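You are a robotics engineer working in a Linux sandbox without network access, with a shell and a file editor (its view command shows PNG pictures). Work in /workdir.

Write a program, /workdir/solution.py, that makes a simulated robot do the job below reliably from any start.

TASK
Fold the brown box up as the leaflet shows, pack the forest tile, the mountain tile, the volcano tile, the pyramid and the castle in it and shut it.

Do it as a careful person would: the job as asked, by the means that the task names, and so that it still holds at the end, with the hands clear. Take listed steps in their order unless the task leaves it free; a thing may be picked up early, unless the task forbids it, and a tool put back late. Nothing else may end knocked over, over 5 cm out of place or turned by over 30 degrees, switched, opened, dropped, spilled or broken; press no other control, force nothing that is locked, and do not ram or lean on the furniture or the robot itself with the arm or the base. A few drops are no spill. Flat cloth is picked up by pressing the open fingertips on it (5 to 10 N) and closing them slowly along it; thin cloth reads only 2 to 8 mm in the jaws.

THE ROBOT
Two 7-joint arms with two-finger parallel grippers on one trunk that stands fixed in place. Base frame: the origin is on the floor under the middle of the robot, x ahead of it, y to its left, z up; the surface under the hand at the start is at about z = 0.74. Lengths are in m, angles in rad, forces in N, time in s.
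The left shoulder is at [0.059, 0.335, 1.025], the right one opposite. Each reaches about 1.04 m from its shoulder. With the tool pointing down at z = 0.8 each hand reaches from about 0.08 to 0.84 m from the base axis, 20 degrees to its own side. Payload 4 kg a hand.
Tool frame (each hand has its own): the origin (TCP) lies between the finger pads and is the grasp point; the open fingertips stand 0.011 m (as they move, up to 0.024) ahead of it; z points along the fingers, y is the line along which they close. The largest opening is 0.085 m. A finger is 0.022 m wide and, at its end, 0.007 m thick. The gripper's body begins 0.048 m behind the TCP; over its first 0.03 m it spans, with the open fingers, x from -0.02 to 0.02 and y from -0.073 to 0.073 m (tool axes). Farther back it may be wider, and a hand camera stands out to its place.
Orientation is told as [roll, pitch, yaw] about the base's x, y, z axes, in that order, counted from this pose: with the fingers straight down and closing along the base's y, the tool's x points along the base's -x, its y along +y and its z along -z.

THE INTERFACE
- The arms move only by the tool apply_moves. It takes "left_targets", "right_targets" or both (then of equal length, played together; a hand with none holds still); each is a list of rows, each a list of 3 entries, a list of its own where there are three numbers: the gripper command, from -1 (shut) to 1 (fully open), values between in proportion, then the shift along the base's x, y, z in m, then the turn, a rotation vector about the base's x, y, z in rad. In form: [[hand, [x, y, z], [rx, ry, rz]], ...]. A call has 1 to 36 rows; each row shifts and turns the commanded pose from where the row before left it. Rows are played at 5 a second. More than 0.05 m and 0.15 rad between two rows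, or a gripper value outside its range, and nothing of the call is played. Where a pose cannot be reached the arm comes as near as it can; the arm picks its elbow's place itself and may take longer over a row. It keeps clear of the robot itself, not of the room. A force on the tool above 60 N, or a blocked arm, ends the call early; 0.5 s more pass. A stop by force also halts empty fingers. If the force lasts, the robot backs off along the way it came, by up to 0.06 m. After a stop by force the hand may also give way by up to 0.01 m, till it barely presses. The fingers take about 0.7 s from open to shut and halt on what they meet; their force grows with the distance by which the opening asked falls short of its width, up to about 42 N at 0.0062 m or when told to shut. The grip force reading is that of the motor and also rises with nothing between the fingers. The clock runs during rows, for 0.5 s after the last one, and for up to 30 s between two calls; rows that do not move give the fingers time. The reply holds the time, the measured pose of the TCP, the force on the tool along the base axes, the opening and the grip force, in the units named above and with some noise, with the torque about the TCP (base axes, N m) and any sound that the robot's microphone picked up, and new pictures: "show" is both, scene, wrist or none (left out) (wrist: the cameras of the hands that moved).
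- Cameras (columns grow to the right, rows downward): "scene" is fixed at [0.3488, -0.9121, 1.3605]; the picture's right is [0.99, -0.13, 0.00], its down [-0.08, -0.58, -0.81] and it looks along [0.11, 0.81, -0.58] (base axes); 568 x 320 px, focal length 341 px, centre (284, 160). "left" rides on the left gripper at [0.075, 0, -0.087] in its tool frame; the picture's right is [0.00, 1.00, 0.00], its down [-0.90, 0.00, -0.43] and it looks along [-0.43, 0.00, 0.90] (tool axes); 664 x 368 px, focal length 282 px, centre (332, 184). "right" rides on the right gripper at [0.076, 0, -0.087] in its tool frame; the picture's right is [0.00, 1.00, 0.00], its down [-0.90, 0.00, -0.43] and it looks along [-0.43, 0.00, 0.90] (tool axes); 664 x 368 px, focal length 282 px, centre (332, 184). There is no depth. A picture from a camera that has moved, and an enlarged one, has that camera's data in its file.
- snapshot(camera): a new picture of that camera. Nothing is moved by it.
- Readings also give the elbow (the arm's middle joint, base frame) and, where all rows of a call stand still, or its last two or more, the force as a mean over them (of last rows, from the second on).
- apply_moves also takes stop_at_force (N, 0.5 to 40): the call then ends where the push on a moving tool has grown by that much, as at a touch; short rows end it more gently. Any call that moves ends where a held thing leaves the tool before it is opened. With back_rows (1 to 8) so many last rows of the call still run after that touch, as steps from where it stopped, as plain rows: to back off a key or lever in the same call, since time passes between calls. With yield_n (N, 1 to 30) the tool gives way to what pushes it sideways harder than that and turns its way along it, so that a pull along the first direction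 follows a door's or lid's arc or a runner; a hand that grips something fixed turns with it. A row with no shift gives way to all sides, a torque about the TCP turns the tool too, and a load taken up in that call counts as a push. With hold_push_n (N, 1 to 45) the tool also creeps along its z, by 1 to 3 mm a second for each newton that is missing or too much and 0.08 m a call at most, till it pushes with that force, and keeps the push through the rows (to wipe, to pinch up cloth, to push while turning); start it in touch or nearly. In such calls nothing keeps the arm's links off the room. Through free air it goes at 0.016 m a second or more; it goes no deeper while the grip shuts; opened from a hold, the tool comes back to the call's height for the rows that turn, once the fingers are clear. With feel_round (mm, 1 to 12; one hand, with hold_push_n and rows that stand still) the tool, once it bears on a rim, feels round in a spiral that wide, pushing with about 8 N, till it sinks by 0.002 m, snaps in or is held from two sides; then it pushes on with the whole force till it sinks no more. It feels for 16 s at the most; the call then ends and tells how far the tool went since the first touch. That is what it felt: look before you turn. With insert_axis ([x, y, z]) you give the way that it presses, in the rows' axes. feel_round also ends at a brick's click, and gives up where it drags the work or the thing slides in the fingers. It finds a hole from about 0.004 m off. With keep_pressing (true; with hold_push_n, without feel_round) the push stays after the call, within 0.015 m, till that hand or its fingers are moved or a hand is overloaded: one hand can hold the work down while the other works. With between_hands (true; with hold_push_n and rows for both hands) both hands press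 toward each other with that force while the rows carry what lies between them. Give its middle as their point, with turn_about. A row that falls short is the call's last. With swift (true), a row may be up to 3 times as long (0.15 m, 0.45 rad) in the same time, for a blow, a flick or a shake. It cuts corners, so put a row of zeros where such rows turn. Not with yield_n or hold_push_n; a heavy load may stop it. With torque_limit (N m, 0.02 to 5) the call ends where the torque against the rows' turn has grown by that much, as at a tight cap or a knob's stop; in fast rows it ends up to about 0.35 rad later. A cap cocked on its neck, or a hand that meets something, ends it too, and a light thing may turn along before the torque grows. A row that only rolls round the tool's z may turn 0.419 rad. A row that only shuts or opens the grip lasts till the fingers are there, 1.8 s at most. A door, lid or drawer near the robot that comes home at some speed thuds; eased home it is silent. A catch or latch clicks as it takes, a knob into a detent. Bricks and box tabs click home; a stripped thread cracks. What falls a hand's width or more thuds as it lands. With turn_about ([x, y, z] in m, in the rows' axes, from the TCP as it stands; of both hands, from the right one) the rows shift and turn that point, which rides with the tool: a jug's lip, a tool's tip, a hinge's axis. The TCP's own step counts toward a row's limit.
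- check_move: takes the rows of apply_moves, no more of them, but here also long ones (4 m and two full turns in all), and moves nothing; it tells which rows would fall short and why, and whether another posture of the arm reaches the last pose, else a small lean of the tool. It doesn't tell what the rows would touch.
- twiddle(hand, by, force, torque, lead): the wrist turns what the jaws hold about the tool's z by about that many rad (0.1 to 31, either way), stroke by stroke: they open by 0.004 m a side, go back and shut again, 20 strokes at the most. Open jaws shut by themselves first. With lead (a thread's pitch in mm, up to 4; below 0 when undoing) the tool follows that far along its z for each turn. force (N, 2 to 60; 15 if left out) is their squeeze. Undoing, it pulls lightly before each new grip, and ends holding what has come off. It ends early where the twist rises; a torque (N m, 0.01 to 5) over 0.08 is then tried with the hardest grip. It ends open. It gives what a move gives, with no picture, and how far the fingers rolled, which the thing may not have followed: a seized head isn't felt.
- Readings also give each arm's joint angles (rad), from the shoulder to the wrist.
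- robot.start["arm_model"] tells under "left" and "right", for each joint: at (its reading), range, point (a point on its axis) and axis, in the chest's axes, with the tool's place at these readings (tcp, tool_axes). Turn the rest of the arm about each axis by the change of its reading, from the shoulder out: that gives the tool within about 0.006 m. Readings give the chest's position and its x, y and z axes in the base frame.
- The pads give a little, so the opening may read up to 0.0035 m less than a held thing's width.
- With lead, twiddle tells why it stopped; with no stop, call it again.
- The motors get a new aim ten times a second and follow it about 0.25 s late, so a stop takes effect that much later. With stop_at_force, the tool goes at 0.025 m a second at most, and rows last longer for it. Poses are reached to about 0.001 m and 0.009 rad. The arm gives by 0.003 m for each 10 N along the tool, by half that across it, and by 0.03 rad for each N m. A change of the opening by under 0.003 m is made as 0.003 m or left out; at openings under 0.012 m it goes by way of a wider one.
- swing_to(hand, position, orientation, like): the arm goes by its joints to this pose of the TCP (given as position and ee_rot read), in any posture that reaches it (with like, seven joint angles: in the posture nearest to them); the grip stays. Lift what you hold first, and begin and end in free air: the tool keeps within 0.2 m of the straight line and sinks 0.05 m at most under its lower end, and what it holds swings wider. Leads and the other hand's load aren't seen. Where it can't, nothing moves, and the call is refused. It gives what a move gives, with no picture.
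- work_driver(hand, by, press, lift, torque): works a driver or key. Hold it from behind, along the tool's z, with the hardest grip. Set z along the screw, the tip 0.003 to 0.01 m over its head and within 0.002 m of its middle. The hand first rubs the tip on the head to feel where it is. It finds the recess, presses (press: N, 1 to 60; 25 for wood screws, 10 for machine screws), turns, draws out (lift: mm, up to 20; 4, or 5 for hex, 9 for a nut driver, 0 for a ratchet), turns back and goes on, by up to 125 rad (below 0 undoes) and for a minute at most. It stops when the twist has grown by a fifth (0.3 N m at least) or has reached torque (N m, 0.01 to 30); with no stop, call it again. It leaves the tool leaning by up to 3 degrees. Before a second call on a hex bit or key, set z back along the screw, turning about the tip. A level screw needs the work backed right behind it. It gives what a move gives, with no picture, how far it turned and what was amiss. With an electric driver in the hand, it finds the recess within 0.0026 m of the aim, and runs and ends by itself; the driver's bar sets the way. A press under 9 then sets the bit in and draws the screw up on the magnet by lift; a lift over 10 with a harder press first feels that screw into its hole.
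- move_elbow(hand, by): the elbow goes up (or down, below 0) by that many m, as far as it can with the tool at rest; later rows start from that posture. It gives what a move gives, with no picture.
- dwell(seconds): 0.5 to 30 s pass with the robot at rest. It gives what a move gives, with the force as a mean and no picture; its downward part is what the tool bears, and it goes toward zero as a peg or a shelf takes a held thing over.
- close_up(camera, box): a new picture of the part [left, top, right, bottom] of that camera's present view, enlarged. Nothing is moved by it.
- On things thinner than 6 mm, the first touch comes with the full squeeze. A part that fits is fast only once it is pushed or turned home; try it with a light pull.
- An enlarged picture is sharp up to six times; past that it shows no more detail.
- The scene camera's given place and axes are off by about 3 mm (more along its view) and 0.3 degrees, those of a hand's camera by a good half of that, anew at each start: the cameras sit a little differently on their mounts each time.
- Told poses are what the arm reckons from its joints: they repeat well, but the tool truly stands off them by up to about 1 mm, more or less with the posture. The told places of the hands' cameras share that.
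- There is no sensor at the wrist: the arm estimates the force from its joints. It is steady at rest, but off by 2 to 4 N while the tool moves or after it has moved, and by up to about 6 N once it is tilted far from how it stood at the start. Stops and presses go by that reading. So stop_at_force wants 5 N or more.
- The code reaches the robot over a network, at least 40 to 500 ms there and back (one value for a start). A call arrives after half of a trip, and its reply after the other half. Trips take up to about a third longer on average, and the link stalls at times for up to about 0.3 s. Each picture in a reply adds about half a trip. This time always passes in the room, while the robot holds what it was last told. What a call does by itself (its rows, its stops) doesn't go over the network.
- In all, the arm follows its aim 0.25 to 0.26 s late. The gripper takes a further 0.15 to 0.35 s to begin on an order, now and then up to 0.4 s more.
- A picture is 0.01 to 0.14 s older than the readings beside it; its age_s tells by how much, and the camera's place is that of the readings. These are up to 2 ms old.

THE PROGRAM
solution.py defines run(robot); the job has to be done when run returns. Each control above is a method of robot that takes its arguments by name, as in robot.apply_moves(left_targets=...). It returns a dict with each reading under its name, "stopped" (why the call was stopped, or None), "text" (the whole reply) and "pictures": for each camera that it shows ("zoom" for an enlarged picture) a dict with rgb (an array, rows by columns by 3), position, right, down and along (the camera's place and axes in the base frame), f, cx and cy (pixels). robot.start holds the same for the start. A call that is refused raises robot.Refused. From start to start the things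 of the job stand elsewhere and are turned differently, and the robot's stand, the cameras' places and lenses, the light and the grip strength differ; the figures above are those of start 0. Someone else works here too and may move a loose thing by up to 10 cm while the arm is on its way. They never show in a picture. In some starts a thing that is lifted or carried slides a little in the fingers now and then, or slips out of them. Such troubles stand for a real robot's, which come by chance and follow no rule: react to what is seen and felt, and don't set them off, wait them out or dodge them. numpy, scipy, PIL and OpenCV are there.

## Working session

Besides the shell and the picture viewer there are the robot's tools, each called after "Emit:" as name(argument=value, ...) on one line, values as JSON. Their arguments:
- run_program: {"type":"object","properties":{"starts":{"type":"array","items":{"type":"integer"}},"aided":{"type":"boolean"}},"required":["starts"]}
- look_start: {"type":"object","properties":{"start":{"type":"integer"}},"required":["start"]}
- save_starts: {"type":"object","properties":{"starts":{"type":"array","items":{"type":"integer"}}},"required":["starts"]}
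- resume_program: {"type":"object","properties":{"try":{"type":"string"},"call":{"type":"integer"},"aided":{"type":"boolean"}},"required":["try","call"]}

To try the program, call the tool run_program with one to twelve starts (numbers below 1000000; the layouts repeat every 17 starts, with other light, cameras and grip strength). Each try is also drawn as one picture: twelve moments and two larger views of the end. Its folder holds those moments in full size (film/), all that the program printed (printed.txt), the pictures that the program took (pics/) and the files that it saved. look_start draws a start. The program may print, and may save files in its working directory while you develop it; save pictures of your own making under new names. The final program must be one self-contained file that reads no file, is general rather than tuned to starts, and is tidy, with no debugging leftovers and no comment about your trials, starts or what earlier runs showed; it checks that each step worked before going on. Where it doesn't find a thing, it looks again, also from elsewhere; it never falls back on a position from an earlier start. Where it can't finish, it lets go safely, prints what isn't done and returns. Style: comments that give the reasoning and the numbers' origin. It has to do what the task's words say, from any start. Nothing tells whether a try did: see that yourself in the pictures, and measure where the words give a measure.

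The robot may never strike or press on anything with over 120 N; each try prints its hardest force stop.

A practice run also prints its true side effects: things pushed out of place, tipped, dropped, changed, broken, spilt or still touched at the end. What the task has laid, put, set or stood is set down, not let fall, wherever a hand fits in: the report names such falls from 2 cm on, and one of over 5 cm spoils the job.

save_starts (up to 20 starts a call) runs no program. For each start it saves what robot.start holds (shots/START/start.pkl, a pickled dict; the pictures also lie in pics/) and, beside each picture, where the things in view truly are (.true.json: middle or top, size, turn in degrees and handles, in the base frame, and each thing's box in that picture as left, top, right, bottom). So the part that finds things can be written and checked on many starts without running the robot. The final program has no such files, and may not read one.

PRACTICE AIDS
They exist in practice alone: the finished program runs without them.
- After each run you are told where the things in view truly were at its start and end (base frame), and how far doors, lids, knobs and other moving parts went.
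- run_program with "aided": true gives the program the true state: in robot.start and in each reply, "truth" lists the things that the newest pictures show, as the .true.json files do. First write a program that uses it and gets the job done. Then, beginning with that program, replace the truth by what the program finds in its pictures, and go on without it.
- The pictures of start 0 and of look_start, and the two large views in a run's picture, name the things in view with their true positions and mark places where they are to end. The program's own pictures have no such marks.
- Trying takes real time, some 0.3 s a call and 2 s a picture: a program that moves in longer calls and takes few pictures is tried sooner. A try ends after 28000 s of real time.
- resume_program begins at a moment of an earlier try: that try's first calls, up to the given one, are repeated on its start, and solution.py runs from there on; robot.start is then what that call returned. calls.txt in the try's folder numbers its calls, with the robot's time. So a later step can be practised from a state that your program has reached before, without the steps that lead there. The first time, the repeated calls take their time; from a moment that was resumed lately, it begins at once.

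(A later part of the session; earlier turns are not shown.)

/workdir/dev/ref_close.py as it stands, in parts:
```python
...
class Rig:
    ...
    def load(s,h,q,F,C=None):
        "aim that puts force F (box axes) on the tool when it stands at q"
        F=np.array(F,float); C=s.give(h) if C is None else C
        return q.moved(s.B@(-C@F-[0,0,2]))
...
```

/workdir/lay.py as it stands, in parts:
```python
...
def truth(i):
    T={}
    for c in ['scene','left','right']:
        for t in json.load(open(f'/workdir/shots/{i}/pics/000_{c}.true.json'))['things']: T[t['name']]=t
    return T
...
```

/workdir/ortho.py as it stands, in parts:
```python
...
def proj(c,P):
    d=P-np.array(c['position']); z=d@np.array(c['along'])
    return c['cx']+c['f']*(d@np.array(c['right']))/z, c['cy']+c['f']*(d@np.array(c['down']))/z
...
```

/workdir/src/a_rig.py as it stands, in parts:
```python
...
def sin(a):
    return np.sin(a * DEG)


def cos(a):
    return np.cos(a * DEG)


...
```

```bash
cd /workdir && cat dev/e6.py; echo ------; cat dev/ref_close.py; echo ------; cat dev/e_tuck.py; echo -----; cat mont.py; cat ortho.py; cat lay.py
```

```text
def run(robot):
    s=Rig(robot); sync(s)
    pr=lambda m: print(m,s.F('left'),s.F('right'),'%.1f %.1f'%(s.pose('left').w,s.r['left_gripper_force']),[s.a(n) for n in FW[:5]],s.tip('right'))
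    s.cmd['left'].w=0
    s.go(right=s.P([0,-45,80],-180,(0,-25),0),step=15); s.resync('right')
    s.go(left=s.cmd['left'].moved([50,30,0]),step=10); sync(s)
    T=lambda z: s.P([-80,75,z],-270,(-12,-25),0)
    s.go(right=[s.P([-70,10,90],-270,(-8,-25),0),T(75),T(66)],step=25)
    s.go(left=s.P([0,78.8,14],0,(0,0),13),hold=4,show='scene'); pr('relax')
    s.go(right=T(42),step=4,show='both'); pr(42)
    for k in range(2):
        s.go(left=s.P([0,78.8,14],0,(0,0),0),hold=4,show='both'); pr('pinch')
        s.go(left=s.P([0,78.8,14],0,(0,0),13),hold=4,show='both'); pr('relax')
    s.go(right=T(70),step=15); s.go(right=s.P([-70,10,90],-270,(-8,-25),0))
    s.go(left=s.P([0,78.8,14],0,(0,0),85),hold=4,show='both'); s.ang('end')
------
import numpy as np, json, re
from collections import namedtuple
from scipy.spatial.transform import Rotation as Rot
np.set_printoptions(precision=1,suppress=True,linewidth=200)
R0=np.diag([-1.,1,-1])
D=np.pi/180
HANDS=('left','right')
def rv(v): return Rot.from_rotvec(v).as_matrix()
def rz(a): return rv([0,0,a*D])
def rx(a): return rv([a*D,0,0])
def ry(a): return rv([0,a*D,0])
def tiplen(w): return np.interp(w,[0,20,40,60,85],[24,23.7,22,18.7,11])
def sn(a): return np.sin(a*D)
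def cs(a): return np.cos(a*D)
# hand pose in base frame: tcp (m), yaw (deg, wound), lean vector (deg; way the wrist leans), opening (mm)
class Pose:
    def __init__(s,p,yaw,lean,w): s.p=np.array(p,float); s.yaw=yaw; s.lean=np.array(lean,float); s.w=w
    @property
    def R(s): return rv([-s.lean[1]*D,s.lean[0]*D,0])@rz(s.yaw)@R0
    def mix(s,o,t): return Pose(s.p+(o.p-s.p)*t,s.yaw+(o.yaw-s.yaw)*t,s.lean+(o.lean-s.lean)*t,o.w)
    def moved(s,d,w=None): return Pose(s.p+np.array(d)/1000,s.yaw,s.lean,s.w if w is None else w)
def split(R,near):
    a=-R[:,2]; n=np.hypot(a[0],a[1]); lean=a[:2]/max(n,1e-9)*np.arctan2(n,a[2])/D
    Y=rv([-lean[1]*D,lean[0]*D,0]).T@R@R0; yaw=np.arctan2(Y[1,0],Y[0,0])/D
    return yaw+360*np.round((near-yaw)/360),lean
MODEL={'left': {'at': [-0.16266, 0.26459, -0.38711, 1.4563, 0.09948, 1.44025, 2.9161], 'range': [[-3.05433, 3.05433], [-2.19911, 2.19911], [-3.05433, 3.05433], [0.03491, 2.53073], [-3.05433, 3.05433], [-2.04204, 2.04204], [-3.05433, 3.05433]], 'point': [[0.06, 0.33, -0.1284], [0.0591, 0.3353, 0.0], [0.1124, 0.3505, 0.2031], [0.1653, 0.3532, 0.4068], [0.3654, 0.3008, 0.3802], [0.4678, 0.2772, 0.3664], [0.4677, 0.277, 0.199]], 'axis': [[0.0, 0.0, -1.0], [-0.1619, 0.9868, 0.0], [0.258, 0.0423, 0.9652], [0.2096, 0.9728, -0.0987], [0.9664, -0.2215, -0.1302], [0.2233, 0.9747, -0.0003], [-0.0001, -0.0003, -1.0]], 'slides': [False, False, False, False, False, False, False], 'tcp': [0.4677, 0.277, 0.0569], 'tool_axes': [[-1.0, -0.0002, 0.0001], [-0.0002, 1.0, -0.0003], [-0.0001, -0.0003, -1.0]]}, 'right': {'at': [0.24103, 0.3557, -0.41818, 1.33413, 0.14277, 1.48056, 2.49338], 'range': [[-3.05433, 3.05433], [-2.19911, 2.19911], [-3.05433, 3.05433], [0.03491, 2.53073], [-3.05433, 3.05433], [-2.04204, 2.04204], [-3.05433, 3.05433]], 'point':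 [[0.06, -0.33, -0.1284], [0.0613, -0.3352, 0.0], [0.134, -0.3239, 0.1972], [0.2014, -0.3014, 0.3953], [0.3631, -0.1709, 0.3775], [0.4471, -0.107, 0.368], [0.447, -0.1069, 0.2006]], 'axis': [[0.0, 0.0, 1.0], [-0.2386, 0.9711, 0.0], [-0.3382, -0.0831, -0.9374], [-0.5877, 0.7966, 0.1414], [-0.7938, -0.6015, 0.0897], [-0.604, 0.797, -0.0003], [-0.0005, 0.0, 1.0]], 'slides': [False, False, False, False, False, False, False], 'tcp': [0.4471, -0.1069, 0.0585], 'tool_axes': [[-1.0, -0.0002, -0.0005], [-0.0002, 1.0, 0.0], [0.0005, 0.0, -1.0]]}}
class Rig:
    def __init__(s,robot):
        s.robot=robot; s.r=robot.start; s.T={}; s.tr=[]
        s.take(s.r); s.cmd={}; s.model=robot.start.get('arm_model') or MODEL
        for h,sg in(('left',1),('right',-1)):
            q7=s.r[h+'_joint angles'][6]/D
            s.cmd[h]=s.pose(h,sg*(180-q7))
            if s.cmd[h].w>84: s.cmd[h].w=85
            if s.cmd[h].w<2: s.cmd[h].w=0
    def take(s,r):
        if 'left_position' in r: s.r=r
        if r.get('truth'): s.tr=r['truth']
        for t in r.get('truth') or []: s.T[t['name']]=t
        return r
    def frame(s):
        b=s.T['brown box']; s.o=np.array([b['centre'][0],b['centre'][1],0.740]); s.yaw=(b['yaw']+360)%360-180; s.B=rz(s.yaw)
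    def pose(s,h,near=None):
        R=Rot.from_euler('xyz',s.r[h+'_ee_rot']).as_matrix()@R0
        yaw,lean=split(R,s.cmd[h].yaw if near is None else near)
        return Pose(s.r[h+'_position'],yaw,lean,s.r[h+'_gripper_width']*1000)
    def W(s,p): return s.o+s.B@np.array(p,float)/1000
    def P(s,p,yaw,lean=(0,0),w=0,off=(0,0,0)):
        "pose whose tip (+off, mm, given along the upright hand's box axes) is at box point p"
        q=Pose([0,0,0],yaw+s.yaw,s.B[:2,:2]@np.array(lean,float),w); R=q.R
        o=(rz(yaw)@R0).T@np.array(off,float)+[0,0,tiplen(w)]
        q.p=s.W(p)-R@o/1000
        return q
    def steps(s,h,way,step,astep):
        a=s.cmd[h]; out=[]
        for b in way:
            dy=abs(b.yaw-a.yaw)*D; dl=np.linalg.norm(b.lean-a.lean)*D
            n=max(1,int(np.ceil(max(np.linalg.norm(b.p-a.p)*1000/step,np.hypot(dy,dl)*1.1/astep)-1e-9)))
            out+=[a.mix(b,(k+1)/n) for k in range(n)]; a=b
        return out
    def go(s,left=None,right=None,step=40,astep=0.145,show='none',hold=1,again=2,**kw):
        ways={h:([w] if isinstance(w,Pose) else w) for h,w in(('left',left),('right',right)) if w is not None}
        st={h:s.steps(h,w,step,astep) for h,w in ways.items()}
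        n=max(len(r) for r in st.values())+hold
        for h in st: st[h]+=[st[h][-1]]*(n-len(st[h]))
        for i in range(0,n,36):
            rows={}
            for h in st:
                rows[h]=[]; a=s.cmd[h]
                for b in st[h][i:i+36]:
                    rows[h].append([float(np.clip(b.w/42.5-1,-1,1)),(b.p-a.p).tolist(),Rot.from_matrix(b.R@a.R.T).as_rotvec().tolist()]); a=b
                s.cmd[h]=a
            r=s.take(s.robot.apply_moves(**{h+'_targets':rows[h] for h in rows},show=show if i+36>=n else 'none',**kw))
            if 'out of reach' in r['text']: raise RuntimeError(r['text'][r['text'].index('out of reach')-12:][:250])
            if r['stopped']:
                print('  STOP',r['stopped'][:200])
                if 'passed its limit' in r['stopped']: raise RuntimeError('force')
                for h in st: w=s.cmd[h].w; s.cmd[h]=s.pose(h); s.cmd[h].w=w
                if 'left the tool' in r['stopped'] and again:
                    m=int(re.search(r'row (\d+)',r['stopped']).group(1))
                    return s.go(**{h:st[h][min(i+m,n-1):] for h in st},step=step,astep=astep,show=show,hold=0,again=again-1,**kw)
                break
        ex=[l for l in r['text'].split('\n') if not l.startswith(('t:','left_','right_','chest','truth','left joints','right joints','stops so')) and l.strip() and l!=r['stopped']]
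        if ex: print('  TXT',' / '.join(ex)[:200])
        return r
    def resync(s,h):
        if np.linalg.norm(s.err(h))>3: w=s.cmd[h].w; s.cmd[h]=s.pose(h); s.cmd[h].w=w
    def tip(s,h):
        q=s.pose(h); return s.B.T@(q.p+q.R[:,2]*tiplen(q.w)/1000-s.o)*1000
    def err(s,h): return s.B.T@(s.pose(h).p-s.cmd[h].p)*1000
    def F(s,h): return s.B.T@np.array(s.r[h+'_ft_force'])
    def say(s,msg='',hands=HANDS):
        o='%.0fs %s'%(s.r['t'],msg)
        for h in hands: o+=' | %s %s e%s F%s w%.0f'%(h[0],s.tip(h),s.err(h),s.F(h),s.r[h+'_gripper_width']*1000)
        print(o)
    def ang(s,msg=''):
        o=[('%s=%.0f'%(''.join(w[0] for w in t['name'].split()[2:]) if t['name']!='brown box lid' else 'lid',t['now'])) for t in s.tr if 'now' in t and abs(t['now'])>0.7]
        b=[t for t in s.tr if t['name']=='brown box']
        print('   ANG',msg,' '.join(sorted(o)),(b[0]['centre'],b[0]['yaw'],b[0]['tilt']) if b else '')
    def a(s,name): return ([t['now'] for t in s.tr if t['name']=='brown box '+name] or ['?'])[0]
    def look(s,msg='',cam='scene'):
        s.take(s.robot.snapshot(camera=cam)); s.ang(msg)
    def zoom(s,cam,p,half=40):
        if cam=='scene':
            if not hasattr(s,'sc'): s.sc=s.robot.start['pictures'].get('scene') or s.robot.snapshot(camera='scene')['pictures']['scene']
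            c=s.sc; pos,rt,dn,al=[np.array(c[k]) for k in('position','right','down','along')]; f,cx,cy=c['f'],c['cx'],c['cy']
        else:
            q=s.pose(cam); R=q.R; pos=q.p+R@[0.0755,0,-0.087]; rt,dn,al=R@[0,1,0],R@[-.903,0,-.43],R@[-.43,0,.903]; f,cx,cy=282,332,184
        d=s.W(p)-pos; u=cx+f*(d@rt)/(d@al); v=cy+f*(d@dn)/(d@al)
        hw=half*16/9; u=np.clip(u,hw,2*cx-hw); v=np.clip(v,half,2*cy-half)
        s.take(s.robot.close_up(camera=cam,box=[int(u-hw),int(v-half),int(u+hw),int(v+half)]))
    def give(s,h):
        "compliance of the tip, mm per N, box axes"
        m=s.model[h]; q=s.r[h+'_joint angles']; P=np.array(m['point']); A=np.array(m['axis']); t=np.array(m['tcp'])
        for i in range(7):
            R=rv(A[i]*(q[i]-m['at'][i]))
            P[i+1:]=(P[i+1:]-P[i])@R.T+P[i]; A[i+1:]=A[i+1:]@R.T; t=R@(t-P[i])+P[i]
        z=s.pose(h).R[:,2]; J=np.cross(A,t+z*.02-P).T
        C=1000*(J/np.array([1200]*4+[700]*3))@J.T+0.15*np.eye(3)+0.13*np.outer(z,z)
        return s.B.T@C@s.B
    def load(s,h,q,F,C=None):
        "aim that puts force F (box axes) on the tool when it stands at q"
        F=np.array(F,float); C=s.give(h) if C is None else C
        return q.moved(s.B@(-C@F-[0,0,2]))
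    def press(s,h,q,force=35):
        "press down at pose q (tips on the card), cancelling the side force"
        s.go(**{h:q.moved([0,0,10])}); f0=s.F(h)
        s.go(**{h:[q,s.load(h,q,(0,0,force))]},step=6)
        f=s.F(h)-f0; s.say('press',[h]); print('   df',f)
        if abs(f[2]-force)>4: s.go(**{h:s.cmd[h].moved(s.B@s.give(h)@[0,0,f[2]-force])},step=5)
def sync(s,cam='scene'):
    s.take(s.robot.snapshot(camera=cam)); s.frame()
def up(s,h,z):
    q=s.cmd[h]; return Pose([q.p[0],q.p[1],0.74+z/1000],q.yaw,q.lean,q.w)
def drag(s,x,y,yaw,v=-40):
    G=lambda z: s.P([0,v,z],-270,(0,0),85)
    s.go(right=[up(s,'right',250),G(150),G(15)],hold=0)
    s.go(right=G(3-10),step=6); s.say('pressed',['right'])
    o0,y0=s.o.copy(),s.yaw; way=[]
    for t in np.linspace(0,1,11)[1:]:
        s.o=o0+t*(np.array([x,y,0.74])-o0); s.yaw=y0+t*(yaw-y0); s.B=rz(s.yaw); way.append(G(3-10))
    s.go(right=way,step=12,astep=0.07); s.say('dragged',['right'])
    s.go(right=G(100),step=25,show='scene'); s.ang(); s.frame()
def side(s,k,over=142,t=10):
    P=lambda u,z,v=-30: s.P([k*u,v,z],-270,(5*k,0),85,(42.5*k,0,0))
    arc=lambda a,r=39: P(96.5+r*cs(a),r*sn(a))
    s.go(right=[up(s,'right',120),P(155,110),P(155,15)],hold=0)
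    s.go(right=P(155,-2),step=6)
    s.go(right=P(136,-2),step=4)
    s.go(right=[arc(a) for a in range(5,61,5)],step=4,hold=0)
    s.go(right=[arc(a) for a in np.linspace(70,over,8)],step=8,show='scene'); s.say('over',['right']); s.ang()
    s.robot.dwell(seconds=t)
    s.go(right=[arc(a) for a in range(int(over),70,-20)]+[P(120,40),P(120,110)],step=20,show='scene'); s.ang('rest')
def ear(s,h,k,j,over=148,t=4,r=40,z=25):
    "k: side (+1 far), j: +1 front, -1 back"
    yaw0=(180-90*k) if h=='left' else (-180+90*k)
    def E(a,w,z=z):
        return s.P([k*(96.5-r*sn(a)),j*(78.5+r*cs(a)),z],yaw0+k*j*a,(0,0),w)
    s.go(**{h:[up(s,h,90),E(-5,44,75),E(-5,44)]},hold=0)
    s.go(**{h:E(0,0)},hold=3)
    s.go(**{h:[E(a,0) for a in np.linspace(0,over,21)]}); s.say('over',[h])
    s.robot.dwell(seconds=t)
    s.go(**{h:[E(a,0) for a in np.linspace(over,86,9)]},hold=0)
    s.go(**{h:E(86,30)},hold=3)
    s.go(**{h:E(86,30,75)},show='scene'); s.ang('rest')
FW=('front wall','wall top','inner wall','left side','right side','left front ear','right front ear')
def front_curl(s,top=62):
    P=lambda v,z: s.P([0,v,z],0,(0,6),55,(0,27.5,0))
    arc=lambda a,r=39.5: P(135+r*cs(a),r*sn(a))
    s.go(left=[up(s,'left',120),P(196,110),P(196,15)] if s.tip('left')[2]>30 else P(196,15),hold=0)
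    s.go(left=P(196,-2),step=6)
    s.go(left=P(174.5,-2),step=4); a0=0
    for a in (20,40,top):
        s.go(left=[arc(b) for b in np.linspace(a0,a,5)[1:]],step=4,show='scene'); a0=a
        print(a,s.F('left'),s.err('left'),[s.a(n) for n in FW[:3]])
    s.go(left=[arc(top-20,45),arc(20,62),P(200,40)],step=10,show='scene'); print('rest',[s.a(n) for n in FW[:3]])
def front_roll(s):
    B=lambda v,z,l,w=50,o=7: s.P([0,v,z],0,(0,l),w,(0,-w/2-o,0))
    s.go(left=[B(200,45,0),B(196,4,0)],step=20)
    for p in ([(183,4,0),(171,32,4)],[(160,46,6),(148,57,8)],[(135,69,10),(120,78,12)],[(100,85,14),(82,86,15)],[(68,84,15),(55,79,15)],[(43,70,15),(34,58,15)]):
        s.go(left=[B(*q) for q in p],step=8,show='scene'); print(p[-1],s.F('left'),[s.a(n) for n in FW])
    for cc in ((0,10),(20,30),(40,50),(60,70),(80,)):
        way=[]
        for c in cc:
            v=75.5-38*cs(c)-1.5*sn(c); z=51-38*sn(c)+1.5*cs(c); l=np.interp(c,[15,60],[15,0])
            way.append(B(v,z,l,(84-v)/cs(l),0))
        s.go(left=way,step=4,show='scene'); print(c,s.F('left'),'%.0f'%s.pose('left').w,[s.a(n) for n in FW])
    s.go(left=s.P([0,78.8,14],0,(0,0),0),hold=4,show='both'); s.say('pinch',['left']); print([s.a(n) for n in FW])
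    s.go(left=s.P([0,78.8,14],0,(0,0),40),hold=4); s.go(left=s.P([0,78.8,100],0,(0,0),40),show='both'); s.ang('end')
LW=('back wall','lid','left lid wing','right lid wing','lid flap')
def hook(s,h,P,L,out,perp,top=60,axial=16):
    "P(r,z): pad pose at distance r outward of the hinge; L flap length; returns the hinge's offset"
    out=np.array(out,float); Z=np.array([0,0,1.])
    s.go(**{h:[up(s,h,max(100,s.tip(h)[2])),P(L+10,90),P(L+10,12)]},hold=0)
    C=s.give(h); f0=s.F(h); want=out*(axial+2)+5*Z
    s.go(**{h:[s.load(h,P(L+10,0),5*Z,C),s.load(h,P(L+2,0),5*Z+3*out,C),s.load(h,P(L,0),want,C)]},step=4)
    for k in range(4):
        e=(s.B.T@(s.pose(h).p-P(L,0).p))*1000; f=s.F(h)-f0; print('  edge',(e@out).round(1),'z',e[2].round(1),f)
        if abs((f-want)@out)<3 and abs(f[2]-want[2])<3: break
        d=f-want; d=out*(d@out)+Z*d[2]
        s.go(**{h:s.cmd[h].moved(s.B@C@d*.85)},step=4)
    c=e@out; bias=(s.cmd[h].p-s.load(h,P(L+c,0),want,C).p)*1000; print('  bias',bias)
    def arc(a):
        ax=out*cs(a)+Z*sn(a); pp=out*sn(a)-Z*cs(a)
        return s.load(h,P(c+L*cs(a),L*sn(a)),ax*axial+pp*perp*np.interp(a,[0,20,60],[0,1,.7]),C).moved(bias*np.interp(a,[0,40],[1,0]))
    s.go(**{h:[arc(a) for a in np.linspace(0,top,11)]},step=4,show='scene'); print('  hooked',s.F(h)-f0,end=''); s.ang()
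    s.go(**{h:[P(c+(L+4)*cs(top),(L+4)*sn(top)),P(c+L+8,L*.9),P(c+L+8,4)]},step=15,show='scene'); s.ang('up')
    return c
def sweep(s,h,P,L,c,over,t):
    way=[P(c+L*cs(a),max(3,L*sn(a)-12)) for a in (20,30,40,50,60)]+[P(c+(L-10)*cs(a),(L-10)*sn(a)) for a in np.arange(70,over,12)]+[P(c+(L-10)*cs(over),(L-10)*sn(over))]
    s.go(**{h:way},step=8,show='scene'); print(s.F(h),end=' '); s.ang('over')
    if t: s.robot.dwell(seconds=t)
    s.go(**{h:[P(c+(L-10)*cs(a),(L-10)*sn(a)) for a in range(int(over),70,-20)]+[P(c+L-5,L-10),P(c+L-5,90)]},step=20,show='scene'); s.ang('rest')
def wing(s,k,over=160,t=2,v=-218):
    P=lambda r,z: s.P([k*(92+r),v,z],-270,(5*k,0),60,(30*k,0,0))
    c=hook(s,'right',P,40,(k,0,0),5.5)
    if over: sweep(s,'right',P,40,c,over,t)
    else: s.go(right=P(c+48,90))
def flap(s,over=150,t=2):
    P=lambda r,z: s.P([0,-283-r,z],-180,(0,-5),55,(0,-27.5,0))
    sweep(s,'right',P,41,hook(s,'right',P,41,(0,-1,0),7),over,t)
def raise_by_wing(s,top=72,lean0=-40):
    "near wing pushed upright, pinched and used as the lid's handle"
    def G(t,w,du=0,d=12):
        b,l=t*.85,t*.15; v,z=lidpt(b,l,58,d)
        return s.P([-92+du,v,z],-90,(0,t+lean0),w)
    s.go(right=[G(0,85,-5,80),G(0,85,-5,10)],hold=0)
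    s.go(right=[G(0,50,-2,10),G(0,24,0,10)],step=3,hold=2)
    s.go(right=G(0,0,0,10),hold=3,show='scene'); s.say('wing',['right']); s.ang()
    s.go(right=[G(t,0,0,10) for t in np.linspace(0,top,14)[1:]],step=20,show='scene'); print(s.F('right'),[s.a(n) for n in LW])
    s.robot.dwell(seconds=2)
    s.go(right=[G(t,0,0,10) for t in np.linspace(top,top*.45,6)[1:]],step=20)
    s.go(right=G(top*.45,80,0,10),hold=3)
    q=s.cmd['right']; s.go(right=q.moved(-q.R[:,2]*70),show='scene'); s.ang('rest')
def dirv(t): return np.array([-cs(t),sn(t)])
def lidpt(b,l,r,n=0):
    "(v,z) of the point r along the lid, n toward its inside"
    return np.array([-81.5,1.5])+48.5*dirv(b)+r*dirv(b+l)+n*dirv(b+l+90)
def raise_lid(s,f=100,top=60):
    def G(t,w,d=12):
        b,l=t*.8,t*.2; v,z=lidpt(b,l,153)+d*dirv(t+f)
        return s.P([0,v,z],-180,(0,min(t+f-90,50)),w)
    s.go(right=[up(s,'right',100),G(0,40,70),G(0,40)],hold=0)
    s.go(right=G(0,0),hold=3); s.say('flap',['right'])
    s.go(right=[G(t,0) for t in np.linspace(0,top,12)[1:]],step=20,show='scene'); print(s.F('right'),[s.a(n) for n in LW])
    s.go(right=G(top,50),hold=3,show='scene'); print('rest',[s.a(n) for n in LW])
def pushpt(s,b,l,r=130,lam=None):
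    t=b+l; lam=np.interp(t,[10,90,180],[60,25,15]); v,z=lidpt(b,l,r,-1.5)
    return s.P([0,v,z],-180,(0,-lam),0,(0,7,0))
def fork(s,b,l,al,psi,k=-1,a=30,r=112,w=None,rel=None):
    "jaws on the lid/wing corner: inner pad's corner on the lid, outer pad's corner on the wing at angle al"
    t=b+l; lam=np.interp(t,[15,45,90,125,180],[-52,-42,-18,5,12])
    er=np.r_[0,dirv(t)]; en=np.r_[0,dirv(t+90)]; o=np.array([k,0,0.])
    y0=np.array([k*cs(psi),sn(psi),0]); x0=np.array([-k*sn(psi),cs(psi),0]); y=rx(-lam)@y0
    if w is None:
        nw=o*sn(al)-en*cs(al); w=(1.5+a*sn(al)-1.5*cs(al))/(y@nw)
    A=np.r_[k*(92-a),lidpt(b,l,r,-1.5)]
    q=s.P(A,-270+k*psi,(0,lam),w,x0*11-y0*w/2)
    return q
def lid_hook(s,top=40,axial=9):
    P=lambda v,z: s.P([0,v,z],-180,(0,-3),55,(0,-27.5,0))
    s.go(right=[up(s,'right',110),P(-297,100),P(-297,12)],hold=0)
    C=s.give('right'); f0=s.F('right')
    def arc(a):
        d=np.r_[0,dirv(a)]; n=np.r_[0,dirv(a+90)]
        return s.load('right',P(-130-154.5*cs(a),1+154.5*sn(a)),d*axial-n*2*min(1,a/15),C)
    s.go(right=[P(-292,2),arc(0)],step=4); print('  lid edge',s.F('right')-f0)
    s.go(right=[arc(a) for a in np.linspace(0,top,11)],step=8,show='scene'); print('  lid up',s.F('right')-f0,end=''); s.ang()
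    s.go(right=[P(-130-175*cs(top),154.5*sn(top)),P(-315,110)],step=10,show='scene'); s.ang('rest')
def back_up(s,l=20,t=10):
    s.go(right=[s.P([0,-330,130],-180,(0,-20),0),s.P([0,-320,40],-180,(0,-60),0),s.P([0,-300,22],-180,(0,-60),0),s.P([0,-255,22],-180,(0,-60),0)])
    way=[pushpt(s,b,l,r,lam) for b,r,lam in ((5,120,60),(20,90,60),(35,60,58),(50,35,52),(65,20,45),(80,15,38),(93,15,32))]
    s.go(right=way,step=12,show='scene'); print(s.F('right'),end=''); s.ang('back')
    s.robot.dwell(seconds=t)
    s.go(right=[pushpt(s,b,l,r,lam) for b,r,lam in ((80,15,38),(65,20,45),(50,35,52),(35,70,55),(20,150,50))],step=25,show='scene'); s.ang('rest')
SLOTS=[(37,-46),(-37,-46),(0,-4),(37,38),(-37,38)]
TILES=['forest tile','mountain tile','volcano tile','pyramid','castle']
def tile(s,name,slot,lean=12):
    t=s.T[name]; c=np.array(t['centre'][:2]); yaw=90+(t['yaw']-90+30)%60-30
    def G(z,w,c=c,yaw=yaw):
        q=Pose([0,0,0],yaw,rz(yaw)[:2,0]*lean,w); q.p=np.r_[c,0.74+z/1000]-q.R[:,2]*tiplen(47)/1000; return q
    s.go(left=[G(100,64),G(30,64)],hold=0); s.go(left=G(10.5,64),step=10); s.go(left=G(10.5,0),hold=4,show='wrist'); s.say(name,['left'])
    B=lambda z,w: G(z,w,s.W([*slot,0])[:2],90+s.yaw)
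    s.go(left=[G(75,0),B(75,0),B(20,0)],hold=0); s.go(left=B(7.5,0),step=5,show='wrist'); s.say('down',['left'])
    s.go(left=B(7.5,52),hold=3); s.go(left=B(100,52),step=25)
def lidframe(b,l): return np.r_[0,dirv(b+l)],np.r_[0,dirv(b+l+90)]
def fork(s,b,l,al,psi=35,phi=20,lam=0,w=52,r=92,a=None):
    "far corner: inner finger's corner on the lid at r, outer finger's corner on the wing standing at al"
    er,en=lidframe(b,l); L=rv([lam*D*-1,phi*D,0]); y=L@[cs(psi),sn(psi),0]; x=L@[-sn(psi),cs(psi),0]
    d=w*y@en-1.5
    if a is None: a=w*y[0]-1.5/sn(al)-d*cs(al)/sn(al)
    A=np.r_[92-a,lidpt(b,l,r,-1.5)]
    return s.P(A,-270+psi,(phi,lam),w,rz(psi)@[-w/2,11,0])
def prod(s,b,l,al,r=108,d=27):
    return s.P(np.r_[-(92+1.5/sn(al)+d*cs(al)),lidpt(b,l,r,d*sn(al))],0,(-18,22),0,(11,7,0))
def run(robot):
    s=Rig(robot); sync(s)
    pr=lambda m: print(m,s.F('left'),s.F('right'),[s.a(n) for n in LW],s.T['brown box']['centre'],s.T['brown box']['yaw'])
    lam=lambda t: np.interp(t,[55,90,135,180],[-55,-35,0,20])
    K=lambda b,l,al,**k: fork(s,b,l,al,lam=lam(b+l),w=80,psi=21,phi=11,r=92,**k)
    s.go(left=s.P([-170,0,170],0,(-18,22),0),right=[K(25,15,45).moved([0,-20,60]),K(25,15,45)]); 
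    s.go(right=[K(b,l,45) for b,l in((45,22),(58,27))],step=12,show='scene'); pr('up')
    s.go(left=[prod(s,58,27,45).moved([-15,0,30]),prod(s,58,27,45)],step=20,show='both'); pr('near')
    A=(60,75,90,100)
    s.go(right=[K(58,27,a) for a in A],left=[prod(s,58,27,a) for a in A],step=20,show='both'); pr('squeeze')
    for L in(((64,30),(70,33),(76,36),(82,40)),((86,43),(89,47),(90,50)),((90,54),(90,58),(90,63))):
        s.go(right=[K(b,l,100) for b,l in L],left=[prod(s,b,l,100) for b,l in L],step=30,show='both'); pr(L[-1])
    s.go(right=K(90,63,50),left=prod(s,90,63,50),step=8,show='scene'); pr('let go')
    s.go(left=s.P([-170,90,150],0,(-18,22),0))
    for L in((68,72),(76,80),(85,90,92)):
        s.go(right=[K(90,l,50) for l in L],step=6,show='scene',stop_at_force=12); pr(L)
    robot.dwell(seconds=3)
    s.go(right=up(s,'right',150),step=15,show='both'); pr('rel')
    s.take(robot.dwell(seconds=20)); s.look()
------
def run(robot):
    s=Rig(robot); sync(s)
    pr=lambda m: print(m,s.F('left'),s.F('right'),[s.a(n) for n in LW],s.T['brown box back wall']['centre'])
    Q=lambda l,r=55: s.P(np.r_[10,lidpt(90,l,r,-1.5)],-270,(0,-20),0,(0,11,0))
    s.go(right=[Q(20),Q(64)],left=[tuck(s,70,60).moved([0,30,60]),tuck(s,72,70)]); C=s.give('right')
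    s.go(right=s.load('right',Q(73.6),(0,0,9),C),step=4,show='both'); pr('ready')
    s.go(left=tuck(s,73.6,112),step=4,show='both'); pr('tuck')
    s.go(left=tuck(s,77,112),right=s.load('right',Q(78),(0,0,8),C),step=4,show='both'); pr('in')
    s.go(left=tuck(s,77,112).moved([0,50,30]),step=15,show='scene'); pr('out')
    s.go(right=[Q(55),Q(68,125)],step=20)
    s.go(right=[Q(l,125) for l in (78,86,90,95)],step=5,show='scene',stop_at_force=12); pr('shut'); s.say('',['right'])
    robot.dwell(seconds=3)
    s.go(right=up(s,'right',150),step=15,show='both'); pr('rel')
    s.take(robot.dwell(seconds=30)); s.look(); s.take(robot.dwell(seconds=30)); s.look()
-----
import sys,glob
from PIL import Image, ImageDraw
import numpy as np
def mont(fs,out,cols=2,scale=1.0,gain=1.0):
    ims=[Image.open(f).convert('RGB') for f in fs]
    W=int(max(i.size[0] for i in ims)*scale);H=int(max(i.size[1] for i in ims)*scale)
    m=Image.new('RGB',(W*cols,H*((len(ims)+cols-1)//cols)))
    for k,(i,f) in enumerate(zip(ims,fs)):
        a=np.array(i)/255.; a=a**(1/gain); i=Image.fromarray((a*255).astype('u1'))
        i=i.resize((int(i.size[0]*scale),int(i.size[1]*scale)),Image.LANCZOS)
        ImageDraw.Draw(i).text((3,3),f.split('/')[-1][:-4],fill=(255,255,0))
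        m.paste(i,((k%cols)*W,(k//cols)*H))
    m.save(out)
if __name__=='__main__':
    # usage: mont.py run(-1 = last) pattern cols scale [first last]
    runs=sorted(glob.glob('/workdir/runs/*'))
    r=runs[int(sys.argv[1])] if sys.argv[1].startswith('-') else [x for x in runs if x.split('/')[-1].startswith(sys.argv[1])][0]
    fs=sorted(sum([glob.glob(r+'/'+p+'.png') for p in sys.argv[2].split(',')],[]))
    if len(sys.argv)>5: fs=eval('fs['+sys.argv[5]+']')
    print(r,len(fs))
    mont(fs,'/workdir/pics/m.png',int(sys.argv[3]),float(sys.argv[4]),1.4)
import numpy as np, json, glob, cv2, sys
from PIL import Image
def load(f):
    c=json.load(open(f[:-4]+'.json')); c['rgb']=np.array(Image.open(f).convert('RGB')); return c
def proj(c,P):
    d=P-np.array(c['position']); z=d@np.array(c['along'])
    return c['cx']+c['f']*(d@np.array(c['right']))/z, c['cy']+c['f']*(d@np.array(c['down']))/z
if __name__=='__main__':
    fs=sorted(glob.glob('runs/003_start0/pics/*zoom.png'))[:12]
    s=0.0003
    ys=np.arange(-0.53,0.02,s); xs=np.arange(0.32,0.65,s)
    Y,X=np.meshgrid(ys,xs); P=np.stack([X,Y,np.full_like(X,0.743)],-1)
    out=np.zeros(X.shape+(3,),np.uint8); best=np.full(X.shape,9.)
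    for f in fs:
        c=load(f); u,v=proj(c,P); h,w=c['rgb'].shape[:2]
        ok=(u>0)&(u<w-1)&(v>0)&(v<h-1)
        im=cv2.remap(c['rgb'],(u-.5).astype('f4'),(v-.5).astype('f4'),cv2.INTER_LINEAR)
        d=np.abs(Y-c['position'][1])+(im.sum(-1)<60)*1
        m=ok&(d<best); out[m]=im[m]; best[m]=d[m]
    out=np.clip(out*1.5,0,255).astype('u1')
    for y in np.arange(-0.52,0.02,0.02):
        u=int((y-ys[0])/s); cv2.line(out,(u,0),(u,12),(255,255,0)); cv2.putText(out,'%d'%round((y+0.185)*1000),(u-15,25),0,0.4,(255,255,0))
    for x in np.arange(0.325,0.65,0.02):
        v=int((x-xs[0])/s); cv2.line(out,(0,v),(12,v),(255,255,0)); cv2.putText(out,'%d'%round((x-.485)*1000),(14,v+4),0,0.4,(255,255,0))
    Image.fromarray(out).save('pics/ortho.png')
import numpy as np, json, cv2, pickle
from PIL import Image
from ortho import proj
def truth(i):
    T={}
    for c in ['scene','left','right']:
        for t in json.load(open(f'/workdir/shots/{i}/pics/000_{c}.true.json'))['things']: T[t['name']]=t
    return T
if __name__=='__main__':
  tiles=[]
  for i in range(17):
    T=truth(i); b=T['brown box']; a=np.radians(b['yaw']+180); B=np.array([[np.cos(a),-np.sin(a)],[np.sin(a),np.cos(a)]])
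    st=pickle.load(open(f'shots/{i}/start.pkl','rb'))
    s=2.5
    V,U=np.meshgrid(np.arange(500,-450,-s),np.arange(350,-350,-s))
    xy=np.stack([U,V],-1)@B.T/1000+b['centre'][:2]; P=np.dstack([xy,np.full(U.shape,0.741)])
    out=np.zeros(U.shape+(3,),'u1')
    for cam in('scene','left','right'):
        c=st['pictures'][cam]; u,v=proj(c,P); h,w=c['rgb'].shape[:2]
        im=cv2.remap(c['rgb'],(u-.5).astype('f4'),(v-.5).astype('f4'),cv2.INTER_LINEAR)
        ok=(u>0)&(u<w)&(v>0)&(v<h)
        if cam!='scene': ok&=(v<215)|((abs(u-332)<95)&(v<350))
        out[ok]=im[ok]
    out=(255*(out/255)**0.7).astype('u1')
    px=lambda u,v:(int((500-v)/s),int((350-u)/s))
    for u in(200,-200): cv2.line(out,px(u,500),px(u,-450),(255,0,0))
    cv2.line(out,px(350,250),px(-350,250),(255,0,0))
    for sh in((0.06,0.33),(0.06,-0.33)):
        q=B.T@(np.array(sh)-b['centre'][:2])*1000; cv2.circle(out,px(*q),int(720/s),(0,255,255) if sh[1]>0 else (0,0,255))
    cv2.putText(out,str(i),(3,15),0,0.6,(255,255,0),2)
    tiles.append(out)
    print(i,np.round(st['right_position'],2),np.round(st['left_position'],2),st['right_ee_rot'],st['right_joint angles'][6],st['left_joint angles'][6],st['chest position'],round(st['pictures']['right']['f']))
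  tiles+= [tiles[0]*0]*3
  Image.fromarray(np.vstack([np.hstack(tiles[k*5:k*5+5]) for k in range(4)])).save('pics/m.png')
```

```bash
cd /workdir && ls runs/053_start20 runs/053_start20/pics; cat runs/053_start20/calls.txt; cat runs/053_start20/printed.txt; cat runs/053_start32/calls.txt; python3 - <<'E'
import pickle
b,o=pickle.load(open('runs/053_start20/survey.pkl','rb'))
print(b)
print(o[1]['text'][:1500])
print({k:v for k,v in o[0]['pictures']['left'].items() if k!='rgb'})
print(o[0].keys())
E
```

```text
runs/053_start20:
calls.txt
film
film.png
pics
printed.txt
solution.py
survey.pkl

runs/053_start20/pics:
000_left.json
000_left.png
000_right.json
000_right.png
000_scene.json
000_scene.png
003_left.json
003_left.png
003_right.json
003_right.png
004_left.json
004_left.png
004_right.json
004_right.png
005_left.json
005_left.png
005_right.json
005_right.png
007_left.json
007_left.png
007_right.json
007_right.png
1 7.8 s apply_moves
2 11.4 s apply_moves
3 12.6 s apply_moves
4 18.4 s apply_moves
5 22.9 s apply_moves
[array([ 0. , -0.5, -1.1]), array([-0.3, -1.5, -0.1])]
1 7.8 s apply_moves
2 11.7 s apply_moves
3 17.4 s apply_moves
4 20.0 s apply_moves
{'name': 'brown box', 'centre': [0.468, -0.114, 0.741], 'size': [0.193, 0.163, 0.003], 'yaw': 145.0, 'tilt': 0, 'foot_top_z': [0.74, 0.743]}
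t: 18.4
left_position: [0.4502, 0.0593, 1.0709]
left_ee_rot: [0.001, 0.0, -3.139]
left_ft_force: [-0.7, 0.6, 1.0]
left_ft_torque: [-0.14, -0.06, 0.0]
left_gripper_width: 0.0852
left_gripper_force: 0.0
left_joint angles: [0.648, 0.394, 0.07, 1.283, -0.03, 1.466, -0.581]
left_elbow: [0.1919, 0.2372, 1.413]
right_position: [0.4802, -0.331, 1.0715]
right_ee_rot: [0.0, -0.002, 1.569]
right_ft_force: [-1.0, 0.0, -0.5]
right_ft_torque: [-0.29, -0.11, 0.13]
right_gripper_width: 0.0852
right_gripper_force: 0.0
right_joint angles: [0.202, 0.264, 0.281, 1.475, -0.075, 1.414, -1.492]
right_elbow: [0.17, -0.313, 1.431]
left joints allow a turn about the tool's z of: [4.538, -3.316]
right joints allow a turn about the tool's z of: [1.745, -5.585]
chest position: [0.0003, 0.0001, 1.025]
chest axes: [[1.0, 0.0, 0.0], [0.0, 1.0, 0.0], [0.0, 0.0, 1.0]]
{'position': array([0.3935, 0.1122, 1.1583]), 'right': array([ 0.0036,  1.    , -0.0022]), 'down': array([ 0.901 , -0.0023,  0.4339]), 'along': array([ 0.4339, -0.0034, -0.901 ]), 'f': 282.3, 'cx': 332.0, 'cy': 184.0, 'age_s': 0.044}
dict_keys(['stopped', 'text', 't', 'left_position', 'left_ee_rot', 'left_ft_force', 'left_ft_torque', 'left_gripper_width', 'left_gripper_force', 'left_joint angles', 'left_elbow', 'right_position', 'right_ee_rot', 'right_ft_force', 'right_ft_torque', 'right_gripper_width', 'right_gripper_force', 'right_joint angles', 'right_elbow', "left joints allow a turn about the tool's z of", "right joints allow a turn about the tool's z of", 'chest position', 'chest axes', 'truth', 'pictures'])
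```

```bash
cd /workdir && python3 - <<'E'
import pickle,numpy as np
from PIL import Image
rows=[]
for s in (20,22,30,32):
    b,o=pickle.load(open(f'runs/053_start{s}/survey.pkl','rb'))
    print(s,b['centre'],b['yaw'],[ (r['left_position'],r['right_position']) for r in o])
    ims=[r['pictures'][h]['rgb'] for r in o for h in ('left','right')]
    rows.append(ims)
m=np.vstack([np.hstack([rows[k][j] for k in (0,1,2)]) for j in range(6)])
Image.fromarray(m).resize((1494,1656)).save('pics/m.png')
E
```

```text
20 [0.468, -0.114, 0.741] 145.0 [([0.4691, 0.1102, 1.0702], [0.4804, -0.2204, 1.0714]), ([0.4502, 0.0593, 1.0709], [0.4802, -0.331, 1.0715]), ([0.5385, -0.0139, 0.8695], [0.349, -0.285, 0.8707])]
22 [0.58, -0.142, 0.741] -172.0 [([0.4695, 0.1099, 1.0716], [0.4797, -0.2199, 1.0721]), ([0.4506, 0.0598, 1.0707], [0.4798, -0.3307, 1.0717]), ([0.5631, -0.021, 0.8703], [0.6085, -0.347, 0.8714])]
30 [0.548, -0.238, 0.741] 178.0 [([0.4701, 0.1099, 1.0707], [0.4805, -0.2198, 1.0714]), ([0.451, 0.0591, 1.0708], [0.4809, -0.3301, 1.0708]), ([0.5537, -0.1158, 0.8696], [0.541, -0.4451, 0.8705])]
32 [0.441, -0.05, 0.741] -151.0 [([0.469, 0.1116, 1.071], [0.4802, -0.2204, 1.0711]), ([0.4497, 0.0612, 1.0709], [0.4794, -0.331, 1.0711]), ([0.3813, 0.0589, 0.8701], [0.5414, -0.2316, 0.87])]
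```

View /workdir/pics/m.png

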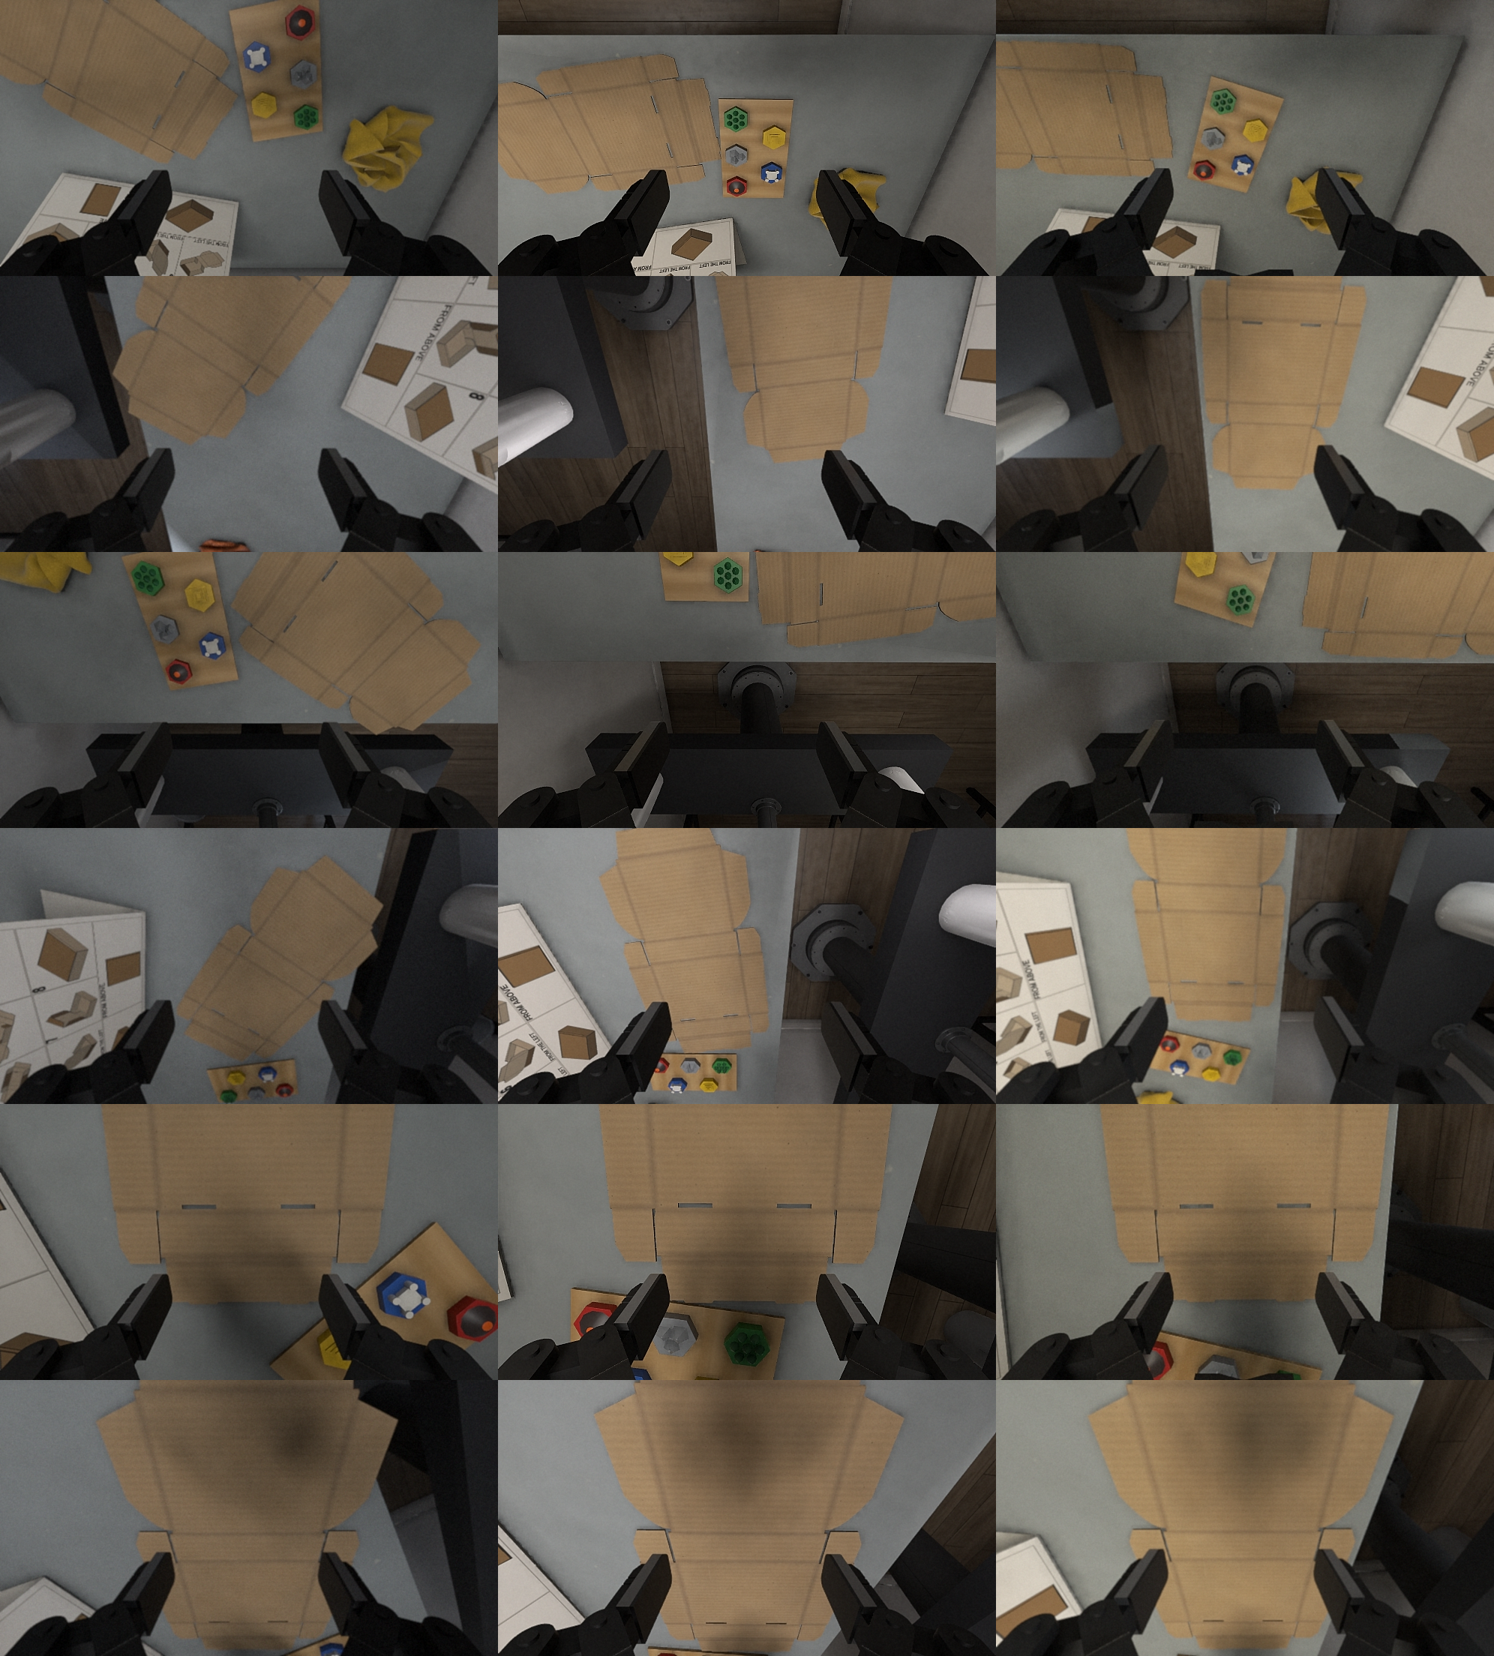

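```bash
cd /workdir
python3 - <<'E'
import pickle,numpy as np,cv2
from lay import truth
from ortho import proj
np.set_printoptions(precision=2,suppress=True)
def stats(c,b):
    a=np.radians(b['yaw']+180); B=np.array([[np.cos(a),-np.sin(a)],[np.sin(a),np.cos(a)]])
    im=c['rgb'].astype('f4')+4
    def at(uv):
        P=np.c_[np.array(uv)@B.T/1000+b['centre'][:2],np.full(len(uv),.741)]
        u,v=proj(c,P); ok=(u>2)&(u<660)&(v>2)&(v<215)
        if ok.sum()<5: return None
        px=im[v[ok].astype(int),u[ok].astype(int)]
        l=np.log(px); return np.array([np.median(l[:,0]-l[:,2]),np.median(l[:,1]-(l[:,0]+l[:,2])/2),np.median(px[:,1])])
    return at([(u,v) for u in range(-80,81,10) for v in range(-270,170,10)]),at([(k*u,v) for k in(1,-1) for u in (152,160) for v in range(-300,100,10)])
for i in range(17):
    st=pickle.load(open(f'shots/{i}/start.pkl','rb')); b=truth(i)['brown box']
    o=[]
    for h in('left','right'):
        c=st['pictures'][h]; o+=list(stats(c,b))
        g=cv2.cvtColor(c['rgb'],cv2.COLOR_RGB2GRAY).astype('f4'); o.append('%.1f'%(1.48*np.median(np.abs(g-cv2.blur(g,(5,5)))[:200])))
    print(i,*o)
for s in (20,22,30,32):
    b,o=pickle.load(open(f'runs/053_start{s}/survey.pkl','rb'))
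    print(s,[x for r in o for x in stats(r['pictures']['right'],b)])
E
```

```text
0 [  0.55   0.04 103.  ] [  0.1    0.01 114.5 ] 1.8 [  0.53   0.05 115.  ] [  0.06   0.01 121.  ] 1.8
1 [ 0.49  0.04 99.  ] [ 0.03  0.01 76.  ] 2.1 [  0.42   0.06 119.  ] [ -0.05   0.03 109.  ] 1.2
2 [  0.55   0.05 105.  ] [  0.08   0.02 123.  ] 2.0 [ 0.54  0.06 88.  ] [  0.06   0.03 109.  ] 1.3
3 [ 0.62  0.05 92.  ] None 1.0 [ 0.56  0.05 96.  ] [  0.09   0.02 114.  ] 1.3
4 [  0.5    0.05 133.  ] None 2.1 [  0.55   0.05 112.  ] [  0.07   0.02 118.  ] 2.1
5 [ 0.44  0.04 97.  ] [-0.03  0.01 89.  ] 1.1 [  0.5    0.07 119.  ] [  0.03   0.04 113.5 ] 1.5
6 [ 0.44  0.05 97.  ] [ -0.03   0.02 131.  ] 1.1 [  0.48   0.04 106.  ] [  0.01   0.01 130.  ] 1.6
7 [  0.55   0.07 116.  ] [  0.07   0.04 101.  ] 0.8 [  0.57   0.07 116.  ] [  0.1    0.03 113.5 ] 2.5
8 [ 0.53  0.05 92.  ] [  0.05   0.01 117.  ] 2.5 [  0.54   0.05 118.  ] [  0.08   0.02 140.  ] 2.4
9 [ 0.48  0.06 95.  ] None 1.8 [  0.58   0.03 109.  ] [  0.1  -0.  113.5] 1.7
10 None None 1.6 [  0.58   0.06 126.  ] [  0.11   0.03 124.5 ] 2.4
11 [  0.4    0.07 110.  ] [ -0.07   0.04 124.  ] 0.9 [  0.45   0.06 118.  ] [ -0.02   0.03 126.  ] 1.2
12 [ 0.47  0.08 91.  ] [  0.05   0.05 111.5 ] 2.1 [  0.55   0.06 109.  ] [  0.07   0.03 126.  ] 2.4
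13 [  0.51   0.06 103.  ] None 1.4 [  0.56   0.04 107.  ] None 1.5
14 [  0.6    0.07 118.  ] [  0.13   0.03 127.  ] 1.2 [  0.59   0.05 107.  ] [  0.12   0.02 129.  ] 1.1
15 [ 0.5   0.05 99.5 ] [  0.04   0.02 125.  ] 1.8 [ 0.51  0.07 89.  ] [  0.02   0.04 105.  ] 1.5
16 [  0.58   0.04 117.  ] None 1.9 [  0.54   0.03 102.  ] [  0.06  -0.   124.  ] 1.4
20 [array([ 0.44,  0.04, 99.  ], dtype=float32), array([ -0.04,   0.01, 106.  ], dtype=float32), array([ 0.44,  0.04, 93.  ], dtype=float32), array([-0.04,  0.01, 96.5 ], dtype=float32), array([ 0.44,  0.04, 88.5 ], dtype=float32), array([ -0.03,   0.01, 106.  ], dtype=float32)]
22 [array([  0.46,   0.04, 123.  ], dtype=float32), array([ -0.01,   0.01, 123.  ], dtype=float32), array([  0.46,   0.04, 135.  ], dtype=float32), array([ -0.01,   0.01, 119.5 ], dtype=float32), array([  0.48,   0.04, 105.  ], dtype=float32), array([ -0.01,   0.01, 133.5 ], dtype=float32)]
30 [array([  0.53,   0.07, 128.  ], dtype=float32), array([  0.07,   0.03, 130.5 ], dtype=float32), array([  0.52,   0.07, 137.  ], dtype=float32), array([  0.09,   0.03, 135.5 ], dtype=float32), array([  0.52,   0.06, 113.  ], dtype=float32), array([ 0.06,  0.03, 96.5 ], dtype=float32)]
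32 [array([ 0.46,  0.06, 99.  ], dtype=float32), array([ -0.03,   0.03, 115.  ], dtype=float32), array([  0.46,   0.06, 119.  ], dtype=float32), array([ -0.02,   0.03, 128.  ], dtype=float32), array([ 0.46,  0.06, 99.  ], dtype=float32), array([ -0.02,   0.03, 123.5 ], dtype=float32)]
```

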